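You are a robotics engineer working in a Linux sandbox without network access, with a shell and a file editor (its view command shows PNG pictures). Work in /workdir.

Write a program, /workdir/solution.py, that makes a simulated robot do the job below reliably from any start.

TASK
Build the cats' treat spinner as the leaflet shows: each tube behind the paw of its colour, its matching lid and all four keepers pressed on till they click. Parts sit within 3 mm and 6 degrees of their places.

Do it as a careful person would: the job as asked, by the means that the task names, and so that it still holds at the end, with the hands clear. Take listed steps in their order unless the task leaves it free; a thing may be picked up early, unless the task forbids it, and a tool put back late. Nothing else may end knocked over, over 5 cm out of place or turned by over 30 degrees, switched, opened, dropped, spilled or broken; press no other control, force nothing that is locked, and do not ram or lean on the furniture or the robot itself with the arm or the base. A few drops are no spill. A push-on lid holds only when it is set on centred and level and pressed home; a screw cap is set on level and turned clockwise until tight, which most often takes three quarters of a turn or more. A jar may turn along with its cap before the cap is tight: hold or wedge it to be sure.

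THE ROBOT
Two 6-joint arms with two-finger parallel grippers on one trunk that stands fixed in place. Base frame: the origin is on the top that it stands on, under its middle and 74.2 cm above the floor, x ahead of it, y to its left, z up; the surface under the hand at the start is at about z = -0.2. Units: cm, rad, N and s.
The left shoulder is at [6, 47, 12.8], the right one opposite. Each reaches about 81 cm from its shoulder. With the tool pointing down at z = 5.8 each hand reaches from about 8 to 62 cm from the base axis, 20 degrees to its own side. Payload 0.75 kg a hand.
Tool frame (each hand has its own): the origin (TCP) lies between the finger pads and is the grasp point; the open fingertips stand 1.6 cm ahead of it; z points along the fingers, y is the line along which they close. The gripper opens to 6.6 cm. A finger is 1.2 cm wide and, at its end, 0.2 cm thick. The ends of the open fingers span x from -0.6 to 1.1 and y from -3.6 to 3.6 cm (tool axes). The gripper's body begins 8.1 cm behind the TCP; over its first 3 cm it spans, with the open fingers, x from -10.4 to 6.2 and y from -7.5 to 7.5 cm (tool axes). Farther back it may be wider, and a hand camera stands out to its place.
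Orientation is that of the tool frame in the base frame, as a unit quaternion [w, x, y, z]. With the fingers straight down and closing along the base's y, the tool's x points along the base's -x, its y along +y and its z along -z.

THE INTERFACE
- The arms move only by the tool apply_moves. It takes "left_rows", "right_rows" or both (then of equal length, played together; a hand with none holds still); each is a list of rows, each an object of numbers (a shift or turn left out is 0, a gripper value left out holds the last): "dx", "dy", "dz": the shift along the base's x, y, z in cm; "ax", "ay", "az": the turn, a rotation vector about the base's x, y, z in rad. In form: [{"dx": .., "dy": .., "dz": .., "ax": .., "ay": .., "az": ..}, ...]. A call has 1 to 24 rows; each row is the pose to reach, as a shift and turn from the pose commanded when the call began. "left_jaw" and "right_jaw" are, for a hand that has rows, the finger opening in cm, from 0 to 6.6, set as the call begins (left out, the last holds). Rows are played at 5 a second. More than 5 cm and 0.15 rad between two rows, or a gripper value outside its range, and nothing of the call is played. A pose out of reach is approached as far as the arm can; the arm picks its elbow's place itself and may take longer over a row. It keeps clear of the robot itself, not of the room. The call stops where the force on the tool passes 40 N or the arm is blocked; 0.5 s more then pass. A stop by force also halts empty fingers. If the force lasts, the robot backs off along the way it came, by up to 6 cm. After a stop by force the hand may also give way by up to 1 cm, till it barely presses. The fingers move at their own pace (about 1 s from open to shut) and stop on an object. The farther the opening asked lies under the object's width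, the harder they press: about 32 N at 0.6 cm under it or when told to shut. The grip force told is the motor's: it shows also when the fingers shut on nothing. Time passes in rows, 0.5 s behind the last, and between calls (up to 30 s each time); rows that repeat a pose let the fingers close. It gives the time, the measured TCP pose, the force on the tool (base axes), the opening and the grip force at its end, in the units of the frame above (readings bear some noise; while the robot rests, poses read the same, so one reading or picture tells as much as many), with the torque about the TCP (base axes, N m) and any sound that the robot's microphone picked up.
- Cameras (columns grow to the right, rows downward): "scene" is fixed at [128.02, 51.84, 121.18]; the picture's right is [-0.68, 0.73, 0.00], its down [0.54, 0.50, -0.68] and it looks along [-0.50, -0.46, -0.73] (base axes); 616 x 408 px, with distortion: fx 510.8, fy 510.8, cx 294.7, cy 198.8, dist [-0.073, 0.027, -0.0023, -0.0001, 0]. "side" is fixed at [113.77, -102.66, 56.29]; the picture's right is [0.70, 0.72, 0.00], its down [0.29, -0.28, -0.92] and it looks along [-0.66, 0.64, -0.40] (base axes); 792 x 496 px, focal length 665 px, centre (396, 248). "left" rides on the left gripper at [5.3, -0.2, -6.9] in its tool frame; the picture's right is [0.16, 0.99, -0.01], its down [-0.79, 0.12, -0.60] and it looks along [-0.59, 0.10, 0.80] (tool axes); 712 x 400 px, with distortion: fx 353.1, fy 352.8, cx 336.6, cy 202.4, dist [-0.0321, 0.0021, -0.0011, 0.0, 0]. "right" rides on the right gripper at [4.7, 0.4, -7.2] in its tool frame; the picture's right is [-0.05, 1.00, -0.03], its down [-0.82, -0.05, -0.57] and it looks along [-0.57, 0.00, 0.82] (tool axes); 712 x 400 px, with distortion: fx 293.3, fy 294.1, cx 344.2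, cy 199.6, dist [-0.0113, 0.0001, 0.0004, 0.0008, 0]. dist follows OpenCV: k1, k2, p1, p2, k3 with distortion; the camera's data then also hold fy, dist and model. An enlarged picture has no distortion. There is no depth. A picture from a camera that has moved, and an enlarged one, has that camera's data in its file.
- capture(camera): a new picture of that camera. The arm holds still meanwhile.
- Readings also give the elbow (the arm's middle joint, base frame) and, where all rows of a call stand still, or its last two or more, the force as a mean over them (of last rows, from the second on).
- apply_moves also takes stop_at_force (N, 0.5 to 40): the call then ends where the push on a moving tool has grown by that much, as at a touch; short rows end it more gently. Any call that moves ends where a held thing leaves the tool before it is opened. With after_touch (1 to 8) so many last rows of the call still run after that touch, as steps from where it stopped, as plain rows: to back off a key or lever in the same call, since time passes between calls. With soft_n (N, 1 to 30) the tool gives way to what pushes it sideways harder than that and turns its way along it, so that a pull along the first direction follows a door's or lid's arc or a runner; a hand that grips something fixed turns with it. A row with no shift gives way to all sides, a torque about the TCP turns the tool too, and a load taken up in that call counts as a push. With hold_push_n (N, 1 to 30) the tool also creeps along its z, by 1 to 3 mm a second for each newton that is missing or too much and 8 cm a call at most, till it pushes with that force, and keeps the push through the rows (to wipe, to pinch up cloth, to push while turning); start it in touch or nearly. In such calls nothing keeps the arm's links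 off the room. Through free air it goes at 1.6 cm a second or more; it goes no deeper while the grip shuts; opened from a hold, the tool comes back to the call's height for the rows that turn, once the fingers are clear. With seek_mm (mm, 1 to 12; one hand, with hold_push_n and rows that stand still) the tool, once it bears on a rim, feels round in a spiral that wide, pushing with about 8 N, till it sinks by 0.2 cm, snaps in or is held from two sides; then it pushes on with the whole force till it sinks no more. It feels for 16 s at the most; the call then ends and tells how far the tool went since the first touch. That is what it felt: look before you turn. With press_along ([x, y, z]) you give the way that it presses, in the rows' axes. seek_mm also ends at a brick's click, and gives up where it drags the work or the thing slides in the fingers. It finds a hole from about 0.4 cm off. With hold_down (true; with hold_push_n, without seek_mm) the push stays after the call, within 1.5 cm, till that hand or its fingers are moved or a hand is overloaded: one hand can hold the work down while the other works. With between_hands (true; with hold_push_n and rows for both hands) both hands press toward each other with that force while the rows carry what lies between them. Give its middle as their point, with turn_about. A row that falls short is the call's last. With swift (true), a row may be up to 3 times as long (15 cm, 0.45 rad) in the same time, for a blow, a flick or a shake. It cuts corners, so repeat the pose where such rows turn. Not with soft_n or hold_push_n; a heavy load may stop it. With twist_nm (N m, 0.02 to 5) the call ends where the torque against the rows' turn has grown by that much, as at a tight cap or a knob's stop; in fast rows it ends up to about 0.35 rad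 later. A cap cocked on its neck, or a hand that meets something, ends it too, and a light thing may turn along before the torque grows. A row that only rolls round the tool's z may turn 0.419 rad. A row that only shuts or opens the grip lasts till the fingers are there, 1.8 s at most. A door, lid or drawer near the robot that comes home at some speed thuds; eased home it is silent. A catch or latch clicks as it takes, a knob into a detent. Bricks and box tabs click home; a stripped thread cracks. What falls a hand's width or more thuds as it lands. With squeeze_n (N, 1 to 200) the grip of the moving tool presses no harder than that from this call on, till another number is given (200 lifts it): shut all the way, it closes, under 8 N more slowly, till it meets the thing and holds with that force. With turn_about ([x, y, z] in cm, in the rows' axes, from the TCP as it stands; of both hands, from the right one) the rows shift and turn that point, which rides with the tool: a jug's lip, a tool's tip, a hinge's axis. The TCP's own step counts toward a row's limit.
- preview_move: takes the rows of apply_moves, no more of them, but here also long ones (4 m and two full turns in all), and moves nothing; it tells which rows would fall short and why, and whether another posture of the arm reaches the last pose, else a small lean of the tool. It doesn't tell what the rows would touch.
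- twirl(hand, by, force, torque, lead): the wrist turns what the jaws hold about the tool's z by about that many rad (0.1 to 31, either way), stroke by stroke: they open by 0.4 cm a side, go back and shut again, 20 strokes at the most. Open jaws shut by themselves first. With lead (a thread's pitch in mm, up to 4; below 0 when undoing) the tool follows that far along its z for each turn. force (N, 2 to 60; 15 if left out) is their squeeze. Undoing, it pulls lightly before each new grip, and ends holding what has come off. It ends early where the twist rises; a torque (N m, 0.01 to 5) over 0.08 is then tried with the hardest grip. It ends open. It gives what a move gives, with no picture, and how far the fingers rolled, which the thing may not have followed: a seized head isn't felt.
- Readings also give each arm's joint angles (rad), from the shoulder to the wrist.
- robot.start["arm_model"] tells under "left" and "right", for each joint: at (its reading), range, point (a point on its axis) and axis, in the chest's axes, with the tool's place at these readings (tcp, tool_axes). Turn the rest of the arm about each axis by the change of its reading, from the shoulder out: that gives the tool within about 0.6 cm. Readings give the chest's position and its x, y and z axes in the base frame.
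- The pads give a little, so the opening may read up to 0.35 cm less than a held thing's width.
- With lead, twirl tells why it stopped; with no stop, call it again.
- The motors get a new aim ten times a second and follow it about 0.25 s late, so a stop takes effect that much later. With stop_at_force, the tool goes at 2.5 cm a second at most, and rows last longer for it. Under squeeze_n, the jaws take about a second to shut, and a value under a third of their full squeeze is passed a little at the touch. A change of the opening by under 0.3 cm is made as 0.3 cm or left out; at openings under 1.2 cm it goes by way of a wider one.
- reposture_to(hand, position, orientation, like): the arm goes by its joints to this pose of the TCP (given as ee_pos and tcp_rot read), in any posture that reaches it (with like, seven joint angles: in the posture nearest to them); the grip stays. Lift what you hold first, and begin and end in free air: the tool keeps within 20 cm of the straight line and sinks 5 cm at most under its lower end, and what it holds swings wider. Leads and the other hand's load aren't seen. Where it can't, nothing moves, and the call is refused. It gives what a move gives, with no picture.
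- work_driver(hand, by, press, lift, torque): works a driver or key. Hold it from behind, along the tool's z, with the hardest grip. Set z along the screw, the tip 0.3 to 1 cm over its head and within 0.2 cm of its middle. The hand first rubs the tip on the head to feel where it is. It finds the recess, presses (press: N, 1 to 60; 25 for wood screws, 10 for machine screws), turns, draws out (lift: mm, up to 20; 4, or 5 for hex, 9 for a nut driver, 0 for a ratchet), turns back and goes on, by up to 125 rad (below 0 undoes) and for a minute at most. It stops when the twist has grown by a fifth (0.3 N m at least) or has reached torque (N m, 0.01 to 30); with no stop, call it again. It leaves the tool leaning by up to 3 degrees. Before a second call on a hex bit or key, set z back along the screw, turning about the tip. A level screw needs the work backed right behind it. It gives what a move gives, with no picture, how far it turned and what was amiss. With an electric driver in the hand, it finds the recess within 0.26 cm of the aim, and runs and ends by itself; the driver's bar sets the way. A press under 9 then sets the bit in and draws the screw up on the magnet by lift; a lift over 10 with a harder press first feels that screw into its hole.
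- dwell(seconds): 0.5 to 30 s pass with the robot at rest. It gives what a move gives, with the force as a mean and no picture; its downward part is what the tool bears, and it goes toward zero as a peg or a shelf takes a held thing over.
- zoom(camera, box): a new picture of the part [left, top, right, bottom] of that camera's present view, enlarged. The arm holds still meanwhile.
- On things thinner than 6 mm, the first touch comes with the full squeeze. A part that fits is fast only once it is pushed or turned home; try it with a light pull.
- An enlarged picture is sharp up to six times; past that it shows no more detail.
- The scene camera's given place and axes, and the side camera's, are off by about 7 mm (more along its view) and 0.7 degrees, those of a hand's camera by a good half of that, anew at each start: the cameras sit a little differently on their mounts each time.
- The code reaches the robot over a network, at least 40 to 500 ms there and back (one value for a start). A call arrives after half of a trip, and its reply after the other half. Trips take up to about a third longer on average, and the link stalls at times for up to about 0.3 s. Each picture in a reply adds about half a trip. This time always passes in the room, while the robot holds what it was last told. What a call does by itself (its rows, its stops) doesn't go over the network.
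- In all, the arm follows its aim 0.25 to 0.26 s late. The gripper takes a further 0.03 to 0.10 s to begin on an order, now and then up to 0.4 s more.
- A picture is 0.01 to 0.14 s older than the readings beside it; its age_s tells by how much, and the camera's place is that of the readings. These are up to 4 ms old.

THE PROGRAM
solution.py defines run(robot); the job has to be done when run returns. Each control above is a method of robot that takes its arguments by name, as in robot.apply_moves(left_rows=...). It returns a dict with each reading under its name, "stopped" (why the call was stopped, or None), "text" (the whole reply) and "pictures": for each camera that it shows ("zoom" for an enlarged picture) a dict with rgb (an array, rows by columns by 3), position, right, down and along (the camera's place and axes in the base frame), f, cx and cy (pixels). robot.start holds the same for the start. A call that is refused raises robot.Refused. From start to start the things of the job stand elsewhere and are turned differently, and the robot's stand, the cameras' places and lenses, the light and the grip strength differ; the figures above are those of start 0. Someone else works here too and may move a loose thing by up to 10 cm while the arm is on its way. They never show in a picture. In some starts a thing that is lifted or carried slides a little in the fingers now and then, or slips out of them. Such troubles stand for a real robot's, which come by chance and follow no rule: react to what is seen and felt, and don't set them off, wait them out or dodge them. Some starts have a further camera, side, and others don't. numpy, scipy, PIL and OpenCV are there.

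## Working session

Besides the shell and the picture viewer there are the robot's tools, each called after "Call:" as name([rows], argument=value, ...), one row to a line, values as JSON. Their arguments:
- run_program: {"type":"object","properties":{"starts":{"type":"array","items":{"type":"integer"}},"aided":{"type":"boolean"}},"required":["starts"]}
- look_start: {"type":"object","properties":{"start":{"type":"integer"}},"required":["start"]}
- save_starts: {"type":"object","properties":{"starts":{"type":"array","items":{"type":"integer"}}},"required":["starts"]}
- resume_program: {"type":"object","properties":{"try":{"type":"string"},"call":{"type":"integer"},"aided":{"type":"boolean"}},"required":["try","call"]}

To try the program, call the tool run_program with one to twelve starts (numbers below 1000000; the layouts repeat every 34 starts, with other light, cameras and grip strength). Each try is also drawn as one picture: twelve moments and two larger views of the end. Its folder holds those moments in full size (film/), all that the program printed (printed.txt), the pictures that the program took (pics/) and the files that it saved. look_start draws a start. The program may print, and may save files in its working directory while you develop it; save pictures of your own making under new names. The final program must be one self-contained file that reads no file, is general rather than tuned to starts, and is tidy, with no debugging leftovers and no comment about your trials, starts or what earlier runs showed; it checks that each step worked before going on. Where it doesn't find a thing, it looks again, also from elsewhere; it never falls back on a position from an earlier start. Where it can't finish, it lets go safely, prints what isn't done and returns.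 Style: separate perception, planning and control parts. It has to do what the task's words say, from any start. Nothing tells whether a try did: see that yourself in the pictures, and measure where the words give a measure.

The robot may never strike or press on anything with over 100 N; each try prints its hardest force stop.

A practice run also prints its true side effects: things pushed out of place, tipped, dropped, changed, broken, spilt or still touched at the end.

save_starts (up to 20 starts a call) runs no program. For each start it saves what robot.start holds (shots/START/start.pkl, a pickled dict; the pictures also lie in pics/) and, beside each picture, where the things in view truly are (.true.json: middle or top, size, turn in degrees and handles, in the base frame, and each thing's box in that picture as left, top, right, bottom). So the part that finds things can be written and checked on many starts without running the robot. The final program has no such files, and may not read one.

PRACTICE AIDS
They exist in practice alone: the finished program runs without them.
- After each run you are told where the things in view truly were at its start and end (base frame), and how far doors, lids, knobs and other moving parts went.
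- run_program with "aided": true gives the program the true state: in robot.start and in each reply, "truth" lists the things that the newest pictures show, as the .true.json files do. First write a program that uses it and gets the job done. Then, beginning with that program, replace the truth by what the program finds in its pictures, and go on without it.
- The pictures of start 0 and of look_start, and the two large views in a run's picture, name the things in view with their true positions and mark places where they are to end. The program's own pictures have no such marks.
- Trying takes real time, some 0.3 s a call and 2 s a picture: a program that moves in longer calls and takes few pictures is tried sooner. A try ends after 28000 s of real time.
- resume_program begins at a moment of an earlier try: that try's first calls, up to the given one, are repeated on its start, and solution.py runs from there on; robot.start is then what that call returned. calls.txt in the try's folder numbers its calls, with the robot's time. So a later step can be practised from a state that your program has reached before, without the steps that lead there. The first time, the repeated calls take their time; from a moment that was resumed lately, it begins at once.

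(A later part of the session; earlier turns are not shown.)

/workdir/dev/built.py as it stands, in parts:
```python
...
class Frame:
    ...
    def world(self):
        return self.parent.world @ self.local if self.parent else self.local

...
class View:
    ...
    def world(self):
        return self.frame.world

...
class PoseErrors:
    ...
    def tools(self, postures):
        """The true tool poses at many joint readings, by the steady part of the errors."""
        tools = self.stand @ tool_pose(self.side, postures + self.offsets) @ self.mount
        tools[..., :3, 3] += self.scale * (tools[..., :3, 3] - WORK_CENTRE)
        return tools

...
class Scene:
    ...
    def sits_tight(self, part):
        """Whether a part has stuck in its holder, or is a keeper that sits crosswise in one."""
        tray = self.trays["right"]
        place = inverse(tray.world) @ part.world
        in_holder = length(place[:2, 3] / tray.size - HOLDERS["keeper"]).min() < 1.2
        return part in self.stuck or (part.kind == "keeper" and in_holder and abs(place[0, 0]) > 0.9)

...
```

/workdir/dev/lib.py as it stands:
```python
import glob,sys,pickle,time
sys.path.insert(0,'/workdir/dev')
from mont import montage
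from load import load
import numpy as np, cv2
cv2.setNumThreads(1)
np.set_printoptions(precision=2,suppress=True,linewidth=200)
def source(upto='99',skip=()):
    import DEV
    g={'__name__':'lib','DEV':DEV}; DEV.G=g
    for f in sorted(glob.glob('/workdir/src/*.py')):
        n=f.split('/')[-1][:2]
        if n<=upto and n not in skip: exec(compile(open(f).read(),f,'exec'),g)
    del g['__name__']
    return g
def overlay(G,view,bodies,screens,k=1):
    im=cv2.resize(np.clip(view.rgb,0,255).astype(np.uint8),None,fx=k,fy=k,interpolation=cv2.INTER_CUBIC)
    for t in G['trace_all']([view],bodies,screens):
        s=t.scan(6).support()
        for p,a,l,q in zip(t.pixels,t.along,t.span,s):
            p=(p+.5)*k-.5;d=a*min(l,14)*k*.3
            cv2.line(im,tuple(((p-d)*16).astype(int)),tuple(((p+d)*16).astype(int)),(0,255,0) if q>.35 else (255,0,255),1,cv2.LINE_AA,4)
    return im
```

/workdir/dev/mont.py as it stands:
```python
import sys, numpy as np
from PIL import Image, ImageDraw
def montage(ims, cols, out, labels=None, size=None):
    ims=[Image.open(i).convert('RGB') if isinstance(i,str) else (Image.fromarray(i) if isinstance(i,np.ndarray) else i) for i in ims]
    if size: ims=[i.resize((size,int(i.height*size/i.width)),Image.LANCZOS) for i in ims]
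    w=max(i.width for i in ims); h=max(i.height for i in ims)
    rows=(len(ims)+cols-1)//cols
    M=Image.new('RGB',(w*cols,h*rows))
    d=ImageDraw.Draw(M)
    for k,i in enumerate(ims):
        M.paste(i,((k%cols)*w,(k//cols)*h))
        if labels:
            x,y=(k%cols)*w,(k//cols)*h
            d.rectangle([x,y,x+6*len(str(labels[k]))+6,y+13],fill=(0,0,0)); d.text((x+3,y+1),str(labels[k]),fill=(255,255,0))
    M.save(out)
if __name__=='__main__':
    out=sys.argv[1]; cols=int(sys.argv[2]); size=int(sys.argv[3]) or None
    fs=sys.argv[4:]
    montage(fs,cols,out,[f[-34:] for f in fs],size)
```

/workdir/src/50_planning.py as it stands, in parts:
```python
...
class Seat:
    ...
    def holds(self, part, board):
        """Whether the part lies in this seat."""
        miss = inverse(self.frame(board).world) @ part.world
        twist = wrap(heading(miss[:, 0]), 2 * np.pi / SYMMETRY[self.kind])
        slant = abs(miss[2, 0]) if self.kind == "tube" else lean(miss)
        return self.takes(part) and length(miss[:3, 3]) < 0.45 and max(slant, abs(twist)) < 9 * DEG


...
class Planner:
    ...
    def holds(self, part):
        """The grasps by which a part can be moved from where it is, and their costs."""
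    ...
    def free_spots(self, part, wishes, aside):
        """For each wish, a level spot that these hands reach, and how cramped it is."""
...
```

```bash
cd /workdir; dev/sum; grep -h HANG runs/047*/log.txt | awk '{printf "%s ",$2}'
```

```text
047_start3435 s=1.05 bL24 bL24 bL24 tL24> tR33 lL24> lR24 uR42 uR42 uR42 uR42 tR50!W67 tL33 tL24 kR50p18 kR42p14 kR42p14 kR24>!W105 
   [c711 l105] Trouble: the keeper is not seen where it should be.
   [c727 l105] FOUND keeper [63.86 -22.1 1.64] 40.92 [.74 .12] TRUE err [-.07 .15 -.] tilt 41 foot,top [-.76 4.15]
   [c740 l106] Trouble: no hand can bring the keeper to its place.
   [c752 l106] Trouble: no hand can bring the keeper to its place.
   [c764 l106] Trouble: no hand can bring the keeper to its place.
   [c776 l106] Trouble: no hand can bring the keeper to its place.
   [c788 l106] Trouble: no hand can bring the keeper to its place.
   [c800 l106] Trouble: no hand can bring the keeper to its place.
   [c812 l106] Trouble: no hand can bring the keeper to its place.
   [c824 l106] Trouble: no hand can bring the keeper to its place.
   [c836 l106] Trouble: no hand can bring the keeper to its place.
   [c848 l106] Trouble: no hand can bring the keeper to its place.
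   [c860 l106] Trouble: no hand can bring the keeper to its place.
   [c872 l106] Trouble: no hand can bring the keeper to its place.
   [c884 l106] Trouble: no hand can bring the keeper to its place.
   [c896 l106] Trouble: no h ..... : no hand can bring the keeper to its place.
   [c968 l106] Trouble: no hand can bring the keeper to its place.
   [c980 l106] Trouble: no hand can bring the keeper to its place.
   [c992 l106] Trouble: no hand can bring the keeper to its place.
   -i -l -l -l END calls 1004 real 1698 cpu 272 MB 558
047_start3439 s=1.01 bR12 lL24> lR33 lL24> lR24 uR24 uR24 uR24 uR0 tL42 tL12> tR24 tL12> tR24 kR33p14 kR24p14 kR0 
   [c676 l104] Trouble: the keeper is not seen where it should be.
   [c680 l104] GONE keeper [54.73 -48.07 1.43] .1
   [c691 l104] FOUND keeper [53.19 -42.94 1.22] 39.95 [.8 .27] TRUE err [.17 .13 .03] tilt 41 foot,top [-.69 4.24]
   [c691 l105] FOUND keeper [53.03 -47.83 1.22] 40.23 [.8 .26] TRUE err [.21 .14 .03] tilt 41 foot,top [-.69 4.24]
   kR24p22 kR24p14 lL42!W123!W124p22 lR33p18 lR0!W135 <923:6.59 right hand out of reach, approached as far as the arm can: row 1 > 
   [c906 l136] Trouble: the right arm did not get to the end of its way.
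   [c934 l136] Trouble: no hand can bring the lid to its place.
   [c944 l136] Trouble: no hand can bring the lid to its place.
   [c954 l136] Trouble: no hand can bring the lid to its place.
   [c964 l136] Trouble: no hand can bring the lid to its place.
   [c974 l136] Trouble: no hand can bring the lid to its place.
   [c984 l136] Trouble: no hand can bring the lid to its place.
   [c994 l136] Trouble: no hand can bring the lid to its place.
   [c1004 l136] Trouble: no hand can bring the lid to its place.
   [c1014 l136] Trouble: no hand c ..... 1074 l136] Trouble: no hand can bring the lid to its place.
   [c1084 l136] Trouble: no hand can bring the lid to its place.
   [c1094 l136] Trouble: no hand can bring the lid to its place.
   [c1104 l136] Trouble: no hand can bring the lid to its place.
   -l END calls 1114 real 2050 cpu 278 MB 585
047_start3458 s=.97 bR24 lL12> lR24 uR0 uR0 uR24 uR24 tL12> tR33 tL42 tL24!W67 kR0p18 kR0p14 kR12p18 kR24p14 lR12!B106p18 lL42!W115p14 lL24p18 END calls 931 real 1813 cpu 199 MB 557
047_start3465 s=.98 bR12 lL33> lR12 uR0 uR0!B29 uR12 uR24 tL42> tR42 tL42 tL24 kR0p22 kR12p18 kR24p18 kR24!W98p14 lR12p9 lL42!W113p14 lL24p14 END calls 922 real 1778 cpu 191 MB 547
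047_start3467 s=1.04 bL12 bR24 uR42 uR24!W17 uR24 uR12 tL42 tL33 tL12 kR42p14 kR33p18 kR0> kR24!W81p18 kR0>!W88!W90 kR24p14 lL42p9 lL33!B111p18 lL24p14 END calls 954 real 2194 cpu 167 MB 551
047_start3488 camera right [.62 .54 .49] [.02 .31 -.19] s=1.03 bR24 bR24 uR0 uR0 uR12 uR24 tL50 tL33 tL12 kR0p18 kR12p14 kR12p14 kR24p14 lL42!W88!W89p14 lL33!W96p14 lL12!W102!W104p14 END calls 833 real 1700 cpu 167 MB 550
-0.1 0.05 0.09 -0.06 -0.03 -0.03 -0.03 0.01 0.01 0.08 0.12 -0.0 0.02 0.0 0.02 -0.07 -0.0 0.01 -0.25 0.01 -0.07 -0.01 -0.02 -0.02 0.01 
```

```bash
cd /workdir; cat dev/log dev/off.py; dev/seg 3435 100 107 | cut -c1-170 | head -24; echo; W=400 dev/seg 3439 133 137 | head -24; grep -E "depot|^plan lid" runs/047_start3439/log.txt | head -22; grep "^plan keeper" runs/047_start3435/log.txt | sed -n 7,12p
```

```text
#!/bin/bash
# log [run_start glob|-k] [exclude regex]
cd /workdir; if [[ "$1" =~ ^- ]]; then R=$(ls -dtr runs/*|tail ${1:--1}|head -1); else R=$(ls -d runs/*$1|tail -1); fi
echo $R; grep -Ev "^adopt|settle${2:+|$2}" $R/log.txt | sed -E 's/ +/ /g; s/\[ /[/g; s/ \]/]/g; s/([^0-9])0\./\1./g' | cut -c1-${W:-200}
import sys,glob,time,pickle; sys.path.insert(0,'/workdir/dev')
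import DEV, built
from built import *
from lib import overlay,montage
DEV.G=vars(built)
def ck(run,call): return DEV.U(open(sorted(glob.glob(f'/workdir/runs/*{run}*/ckpt/{call}.pkl'))[-1],'rb')).load()
DEV.patch(built)
def rec(run,k): return DEV.U(open(sorted(glob.glob(f'/workdir/runs/*{run}*/rec/{k}.pkl'))[-1],'rb')).load()
def relook(run,k,prep=None):
    S,h,far,close,loose,DEV.truth=rec(run,k); S.far_views=lambda p:far; h.camera.view=lambda *a,**k:close[0]; h.learn=lambda:0; DEV.looked=lambda *a:0
    prep and prep(S)
    try: S.look(h,None,loose)
    except Trouble as e: print(e)
    return S,h,far+close,loose
 look 100 own .36 tray [.47 .64 .3] moved .12 keeper [.86 .85 .88]
 look 101 own .68 board [.82 .67 .] upright [.76 .89 .75] keeper [.75 .93 .87]
 part-goal [.32 .01 3.82] [.35 .24 .18] base lean .14  tilt 0 foot,top [15.77 18.69]
 look 102 own .67 board [.8 .66 .] upright [.72 .9 .75] keeper [.7 .76 .86]
 part-goal [.06 -.02 2.25] [-.69 -.26 .22] base lean .13  tilt 1 foot,top [14.26 17.28]
 step [.11 -.04 -.03]
 sink [-.1 .03 .19] [.6, .6, 2.2]
 sink [.04 -.02 .08] [.3, 1.0, 4.2]
 look 103 own .61 board [.76 .64 .] upright [.79 .86 .89] keeper [.65 .66 .88]
 part-goal [-.04 -.03 .12] [-1.7 -.33 -1.07] base lean .13  tilt 1 foot,top [12.27 15.2]
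 > 704 951.2 apply_moves {'right_rows': 8} [47.66 4.46 15.83] F [4.2, 5.1, 20.0] w 1.99 heard: snap
 press 14 True [4.2, 5.1, 20.0] [.06 -.11 -.14]
 look 104 own .64 board [.84 .7 .] keeper [.69 .53 .96] moved .20
 RELEASED [. -.04 13.04] .28  tilt 0 foot,top [12.18 15.1]
GRIP keeper dark right tilt 24.0 w 4.41 [-.51 . 1.82] 5.59 False
 WIDE [.21 .38] [.29 .59]
 look 105 own .42 tray [.53 .63 .57] keeper [.35 .15 .37] moved .99
Trouble: the keeper is not seen where it should be.
 seated upright [.7 .86] [44.6 46.9] [.02 .03 .03 .2 .14 1.19]
 seated upright [.78 .77] [69.6 50.9] [.01 .02 -.01 .05 .25 .73]
 seated upright [.77 .84] [73.8 82.1] [.03 -.01 .01 .03 .17 1.15]
 seated upright [.7 .89] [44.6 45.9] [.03 .07 .02 .14 -.24 1.5]
 seated keeper [.68 .5] [39. 29.] [.02 .01 .02 .1 .26 .17]
 seated keeper [.67 .46] [40. 29.] [. -.03 .01 .14 -.13 .42]

 look 133 own .71 board [.8 .78 .34] tube [.87 .68 .] lid [.81 .67 .83]
 part-goal [.03 .05 .03] [.24 -.64 .] base lean .94  tilt 1 foot,top [13.89 15.27]
 > 899 1310.2 apply_moves {'right_rows': 4} [41. -15.52 15.05] F [1.0, 2.1, 21.2] w 4.35 heard: snap
 press 18 True [1.0, 2.1, 21.2] [-.08 -.09 -.23]
 look 134 own .77 board [.81 .79 .55] lid [.75 .76 .84] moved .16
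 RELEASED [-.02 .03 2.4] .22  tilt 0 foot,top [13.8 15.08]
GRIP lid teal right tilt .0 w 4.51 [-. -. 1.9] .14 True
 WIDE [.03 .2] [.46 .34]
 look 135 own .24 tray [.59 .62 .82] lid [. .92 .07] moved 3.33
 look 136 own .17 tray [.58 .6 .48] lid [. .71 .05]
 width .0 4.51 open 6.6
 > 923 1343.1 apply_moves {'right_rows': 1, 'right_jaw': 6.6} [60.2 -41.96 2.56] F [3.3, .3, .4] w 6.59 right hand out of reach, approached as far as the arm can: row 1 (row 1: the arm can't take that pose from this posture; short by .0 cm and .07 rad)
Trouble: the right arm did not get to the end of its way.
 seated upright [.74 .9] [41.4 50.8] [.05 -.01 .07 .11 -.16 -.7]
 seated upright [.64 .84] [42. 52.4] [.01 -.02 .07 -.11 -.33 -.13]
 seated upright [.74 .87] [41.2 85.2] [.04 -.01 .06 -.09 -.24 .33]
 seated upright [.9 .9] [75.4 50.4] [-.04 .02 .08 -.06 -.3 -.82]
 seated keeper [.83 .6] [24. 36.] [.14 .01 .04 .51 -.01 -.68]
 seated keeper [.87 .76] [28. 43.] [-.01 -.03 .05 -.39 .2 -.18]
 seated tube [.84 .69] [74.4 82.4] [.03 -.07 .07 -.07 -.18 -.6]
 seated tube [.93 .72] [23. 40.] [-.04 -.06 .17 .53 -.31 .16]
 seated tube [.94 .71] [23. 40.] [-.01 .1 .17 -.41 .34 .07]
 seated lid [.52 .82] [46.4 50.6] [.06 -.01 .04 -.68 .23 .]
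 seated lid [.85 .8] [47. 49.] [-. -.04 .05 .2 .15 -.]
plan lid take [0.21  inf] put [0.36 0.08] direct 0.9
plan lid take [0.26  inf] put [2.38 0.03] direct 3.16
depot 1.01 [ 55.   -25.    -0.74]
plan lid take [0.29  inf] put [inf 0.5] direct inf
plan lid take [ 0. inf] put [inf 0.5] direct inf
plan lid take [0.34 0.73] put [inf 0.5] direct 1.23
plan lid take [inf  0.] put [inf 0.5] direct 0.98
plan lid take [0.25  inf] put [ inf 0.02] direct inf
depot 0.97 [ 59.   -46.    -0.22]
plan lid take [0.25  inf] put [inf 0.1] direct inf
plan lid take [ 0. inf] put [inf 0.1] direct inf
plan lid take [0.44 0.38] put [inf 0.1] direct 0.82
plan lid take [inf  0.] put [inf 0.1] direct 0.38
plan lid take [0.24  inf] put [0.36 0.12] direct 0.92
plan lid take [ 0. inf] put [0.36 0.12] direct 0.35
plan lid take [ inf 0.51] put [2.25 0.02] direct 0.7
plan lid take [inf  0.] put [2.25 0.02] direct 0.19
plan lid take [ inf 0.12] put [ inf 0.02] direct 0.14
plan lid take [inf inf] put [ inf 0.05] direct inf
plan lid take [inf inf] put [ inf 0.15] direct inf
plan lid take [inf inf] put [ inf 0.06] direct inf
plan lid take [inf inf] put [ inf 0.06] direct inf
plan keeper take [ inf 0.39] put [0.03 1.58] direct inf
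plan keeper take [ inf 5.52] put [0.2  1.82] direct inf
plan keeper take [ inf 5.68] put [0.16 1.76] direct inf
plan keeper take [ inf 5.77] put [0.33 1.64] direct inf
plan keeper take [ inf 5.67] put [0.45 1.95] direct inf
plan keeper take [ inf 5.81] put [0.37 2.19] direct inf
```

```bash
cd /workdir; python3 dev/mont.py view/a.jpg 1 1700 runs/047_start3435/look/{104,106}.jpg runs/047_start3439/look/{135,136}.jpg
```

```text
(no output)
```

View /workdir/view/a.jpg

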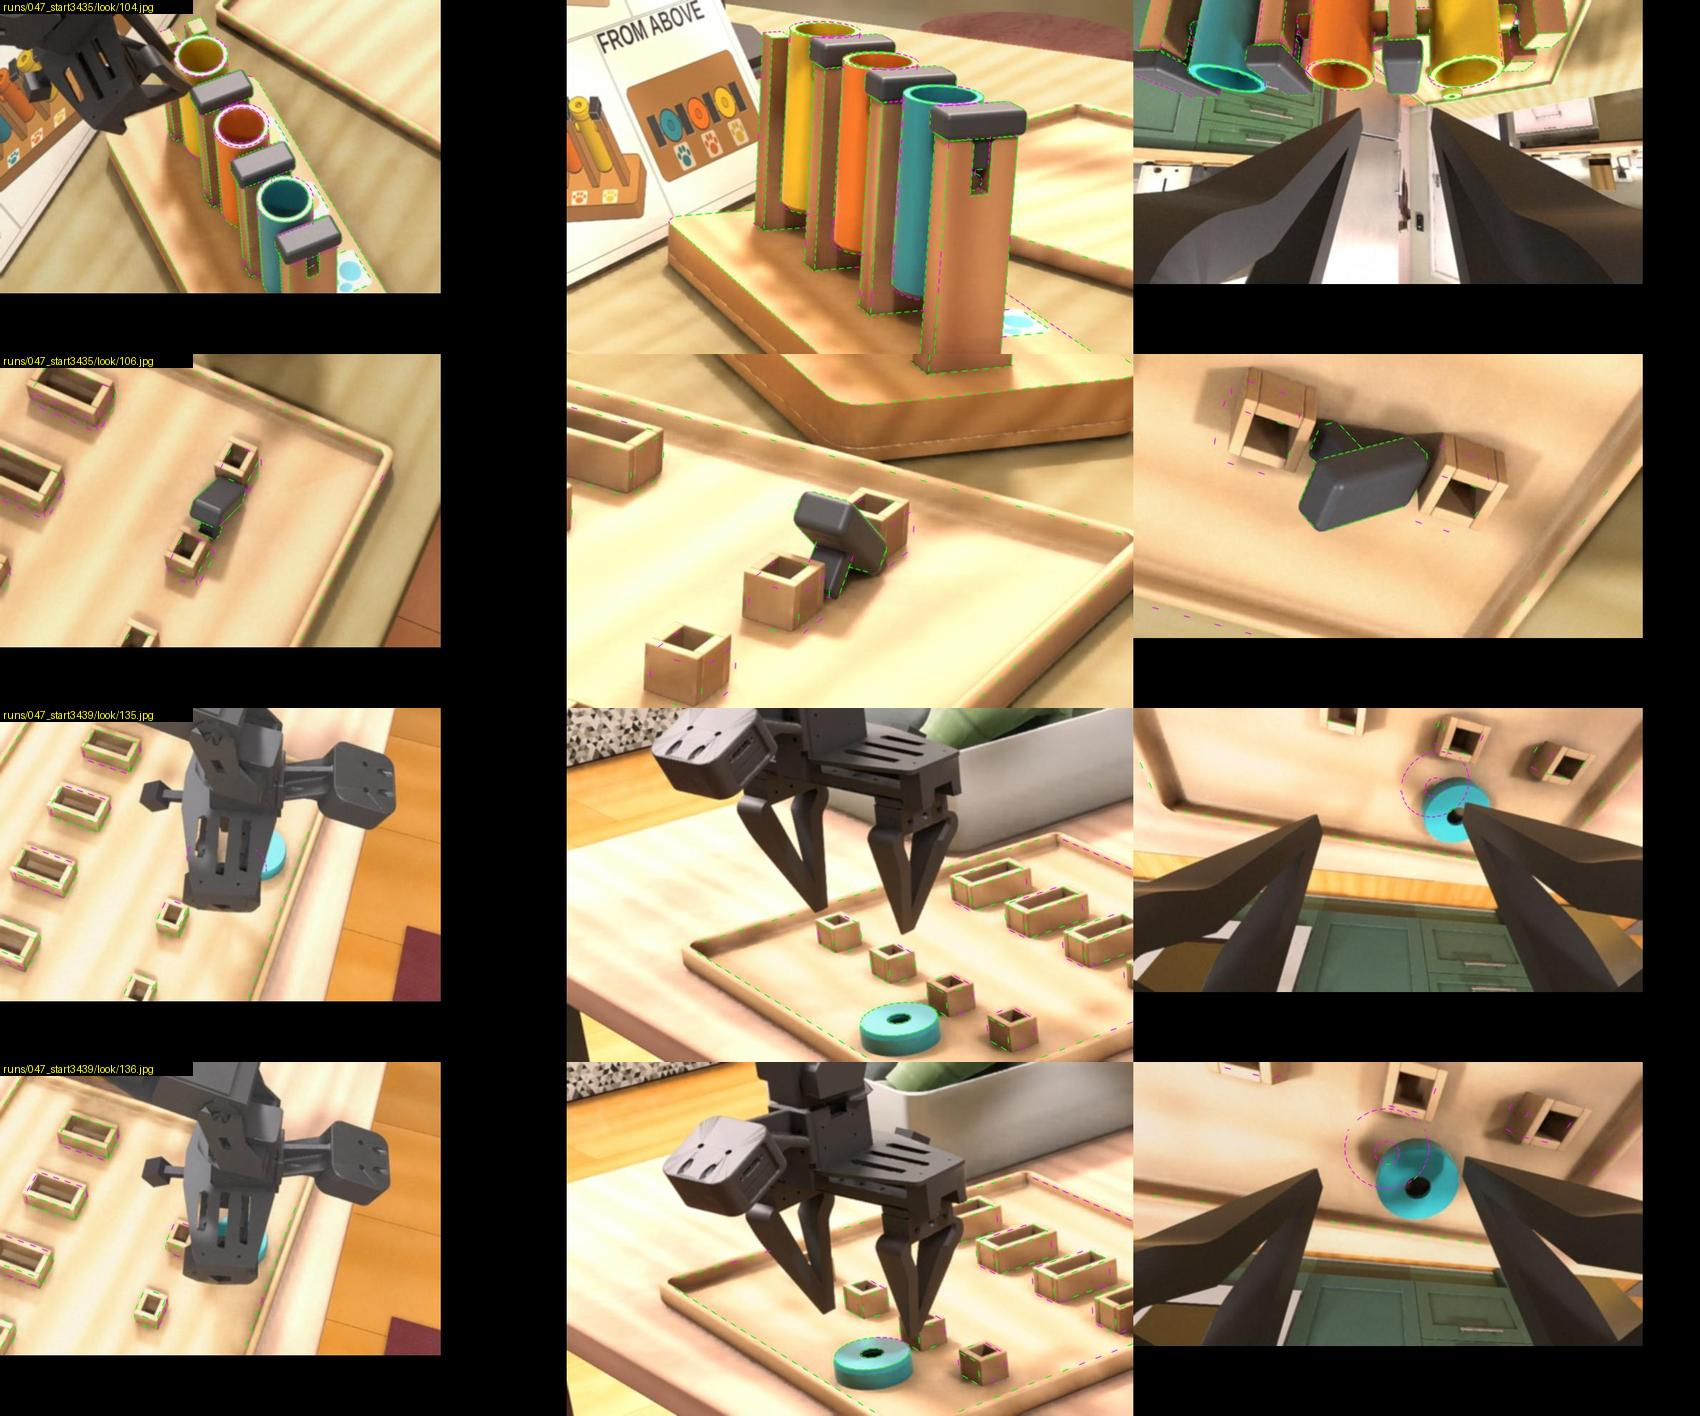

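```bash
cd /workdir; cat dev/t_mc.py; dev/x <<'E'
for run in ('047_start3435','047_start3439'):
  last=None
  for k in range(2,106):
    try: T=rec(run,k)[-1]
    except Exception as e: continue
    n=[t['tilt'] for t in T if 'keeper' in t['name'] and t['tilt']>20]
    if n!=last: print(run,k,n)
    last=n
E
grep -E "GRIP|  look" runs/047_start3435/log.txt | awk '/GRIP/{printf "\n%s %s %s:",$2,$4,$6} /look/{printf " %s",$2}' | tail -11;  grep -E "GRIP|  look" runs/047_start3439/log.txt | awk '/GRIP/{printf "\n%s %s %s:",$2,$4,$6} /look/{printf " %s",$2}' | sed -n 4,19p | cut -c1-30
```

```text
"""random lies of a part, planned offline: t_mc.py kinds layouts..."""
from t_plan import *
import copy
def states(n):
    f=f'../data/mc{n}.pkl'
    if not os.path.exists(f):
        S=world(n); J=job(S); out={}
        while seat:=J.next_seat():
            left=[s for s in J.seats if s.kind==seat.kind and not s.part]
            if not S.holder and not J.errands and not J.slides_left and len(left)==1 and seat.kind not in out:
                out[seat.kind]=([(S.things.index(t.parent) if t.parent in S.things else -1,t.local) for t in S.things],[S.things.index(s.part) if s.part else -1 for s in J.seats])
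            seat.steps+=1
            try: J.advance(seat); J.planner.doubt=0
            except Trouble: J.planner.doubt+=1
        print(n,*J.skills.out,flush=True); pickle.dump(out,open(f,'wb'))
    return pickle.load(open(f,'rb'))
def job(S):
    J=Job.__new__(Job); P=Planner(S); seats=leaflet_seats(S.board,COLOURS)
    vars(J).update(scene=S,planner=P,skills=Sim(S,P),searcher=Searcher(S),seats=seats,errands=[x for x in seats if x.kind in BEARABLE],board_origin=S.board.world,slides_left=3,fumbles=0,unfound=0); return J
G={}
def case(n,kind,w,k):
    things,seats=states(n)[kind]; S=world(n); J=job(S); J.errands=[]; J.slides_left=0; J.planner.known_grasps=G
    for t,(p,l) in zip(S.things,things): t.parent=S.things[p] if p>=0 else S.table; t.local=l
    for s,p in zip(J.seats,seats): s.part=S.things[p] if p>=0 else None; s.clicked=p>=0
    seat=J.next_seat(); part=next(filter(seat.takes,S.loose_parts)); R=np.random.default_rng([n,w,k]); c=part.place.copy() if k%2==0 else S.board.place
    for _ in range(3000):
        a=R.uniform(0,6.3); spot=c*(1,1,0)+R.uniform(2,10+4*(k%2))*np.array([np.cos(a),np.sin(a),0]); spot[2]=S.floor([spot])[0]
        ps=part.resting(RESTS[kind][w],spot,5); part.local=ps[R.integers(len(ps))]; sk=part.skin()
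        if np.ptp(S.floor(sk))<.1 and all(t.distance(sk+.15*Z).min()>0 for t in S.things if t is not part): break
    return J,seat,part
def play(J,seat):
    P,K=J.planner,J.skills
    while not seat.part and seat.steps<18:
        seat.steps+=1
        try: J.advance(seat)
        except Trouble as e:
            K.out.append('!'+('way' if 'way' in str(e) else 'plan')); P.doubt+=1; J.fumbles+=1
            if P.doubt>4: break
    return bool(seat.part)
if __name__=='__main__':
  for n in map(int,sys.argv[2:]):
    for kind in [k for k in RESTS if k[0] in sys.argv[1]]:
      res=''; bad=[]; t0=time.time()
      for w in range(len(RESTS[kind])):
        for k in range(2):
            J,seat,part=case(n,kind,w,k); at=part.centre; take=J.planner.holds(part)[1].min(); ok=play(J,seat); res+=str(min(9,(seat.steps-J.planner.doubt)//2)) if ok else 'X'
            if not ok: bad.append(f'({w},{k} {at[:2].round(0)} take {take:.1f} {" ".join(J.skills.out[:2])})')
        res+=' '
      print(n,kind,res,f'{time.time()-t0:.0f}s',*bad,flush=True)
047_start3435 2 []
047_start3435 100 [41]
047_start3439 2 []
047_start3439 28 [41, 41]
upright right 42.0: 35 36 37 38 39 40 41
upright right 42.0: 42 43 44 45 46 47 48
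upright right 42.0: 49 50 51 52 53 54 55
upright right 42.0: 56 57 58 59 60 61 62
tube right 50.0: 63 64 65 66 67 68 69
tube left 33.0: 70 71 72 73 74 75 76
tube left 24.0: 77 78 79 80 81 82 83
keeper right 50.0: 84 85 86 87 88 89 90
keeper right 42.0: 91 92 93 94 95 96 97
keeper right 42.0: 98 99 100 101 102 103 104
keeper right 24.0: 105lid right 33.0: 11 12 13 14 15
lid left 24.0: 17 18 19 20 21 
lid right 24.0: 23 24 25 26 27
upright right 24.0: 29 30 31 3
upright right 24.0: 36 37 38 3
upright right 24.0: 43 44 45 4
upright right 0.0: 50 51 52 53
tube left 42.0: 57 58 59 60 61
tube left 12.0: 64 65 66 67 68
tube right 24.0: 70 71 72 73 7
tube left 12.0: 77 78 79 80 81
tube right 24.0: 83 84 85 86 8
keeper right 33.0: 90 91 92 93
keeper right 24.0: 97 98 99 10
keeper right 0.0: 104
keeper right 24.0: 107 108 109
```

```bash
cd /workdir; ls data/mc*.pkl | tr '\n' ' '; dev/x <<'E'
J=ck('047_start3435',740); S,P=J.scene,J.planner; part=[k for k in S.loose_parts if k.kind=='keeper'][0]
g,c=P.holds(part); print(S.sits_tight(part))
for i in np.argwhere(np.isfinite(c)):
    k=i[1]*c.shape[2]+i[2]; t=g.tools[k]; print(i,c[tuple(i)],g.widths[k],np.arccos(-t[2,2])/DEG,(part.world@t)[:3,2],(part.world@t)[:3,0])
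print(P.free_spots(part,EITHER_HAND,False))
E
```

```text
data/mc12.pkl data/mc22.pkl data/mc3.pkl data/mc9.pkl False
[ 1  0 51] 5.398395224667257 2.101825934159546 89.99999999999999 [-0.03  0.76 -0.65] [-0.04  0.65  0.76]
[(array([49.  , 28.  ,  0.17]), np.float64(0.48783665597210923)), (array([ 34.  , -28.  ,  -0.37]), np.float64(0.620470320621123))]
```

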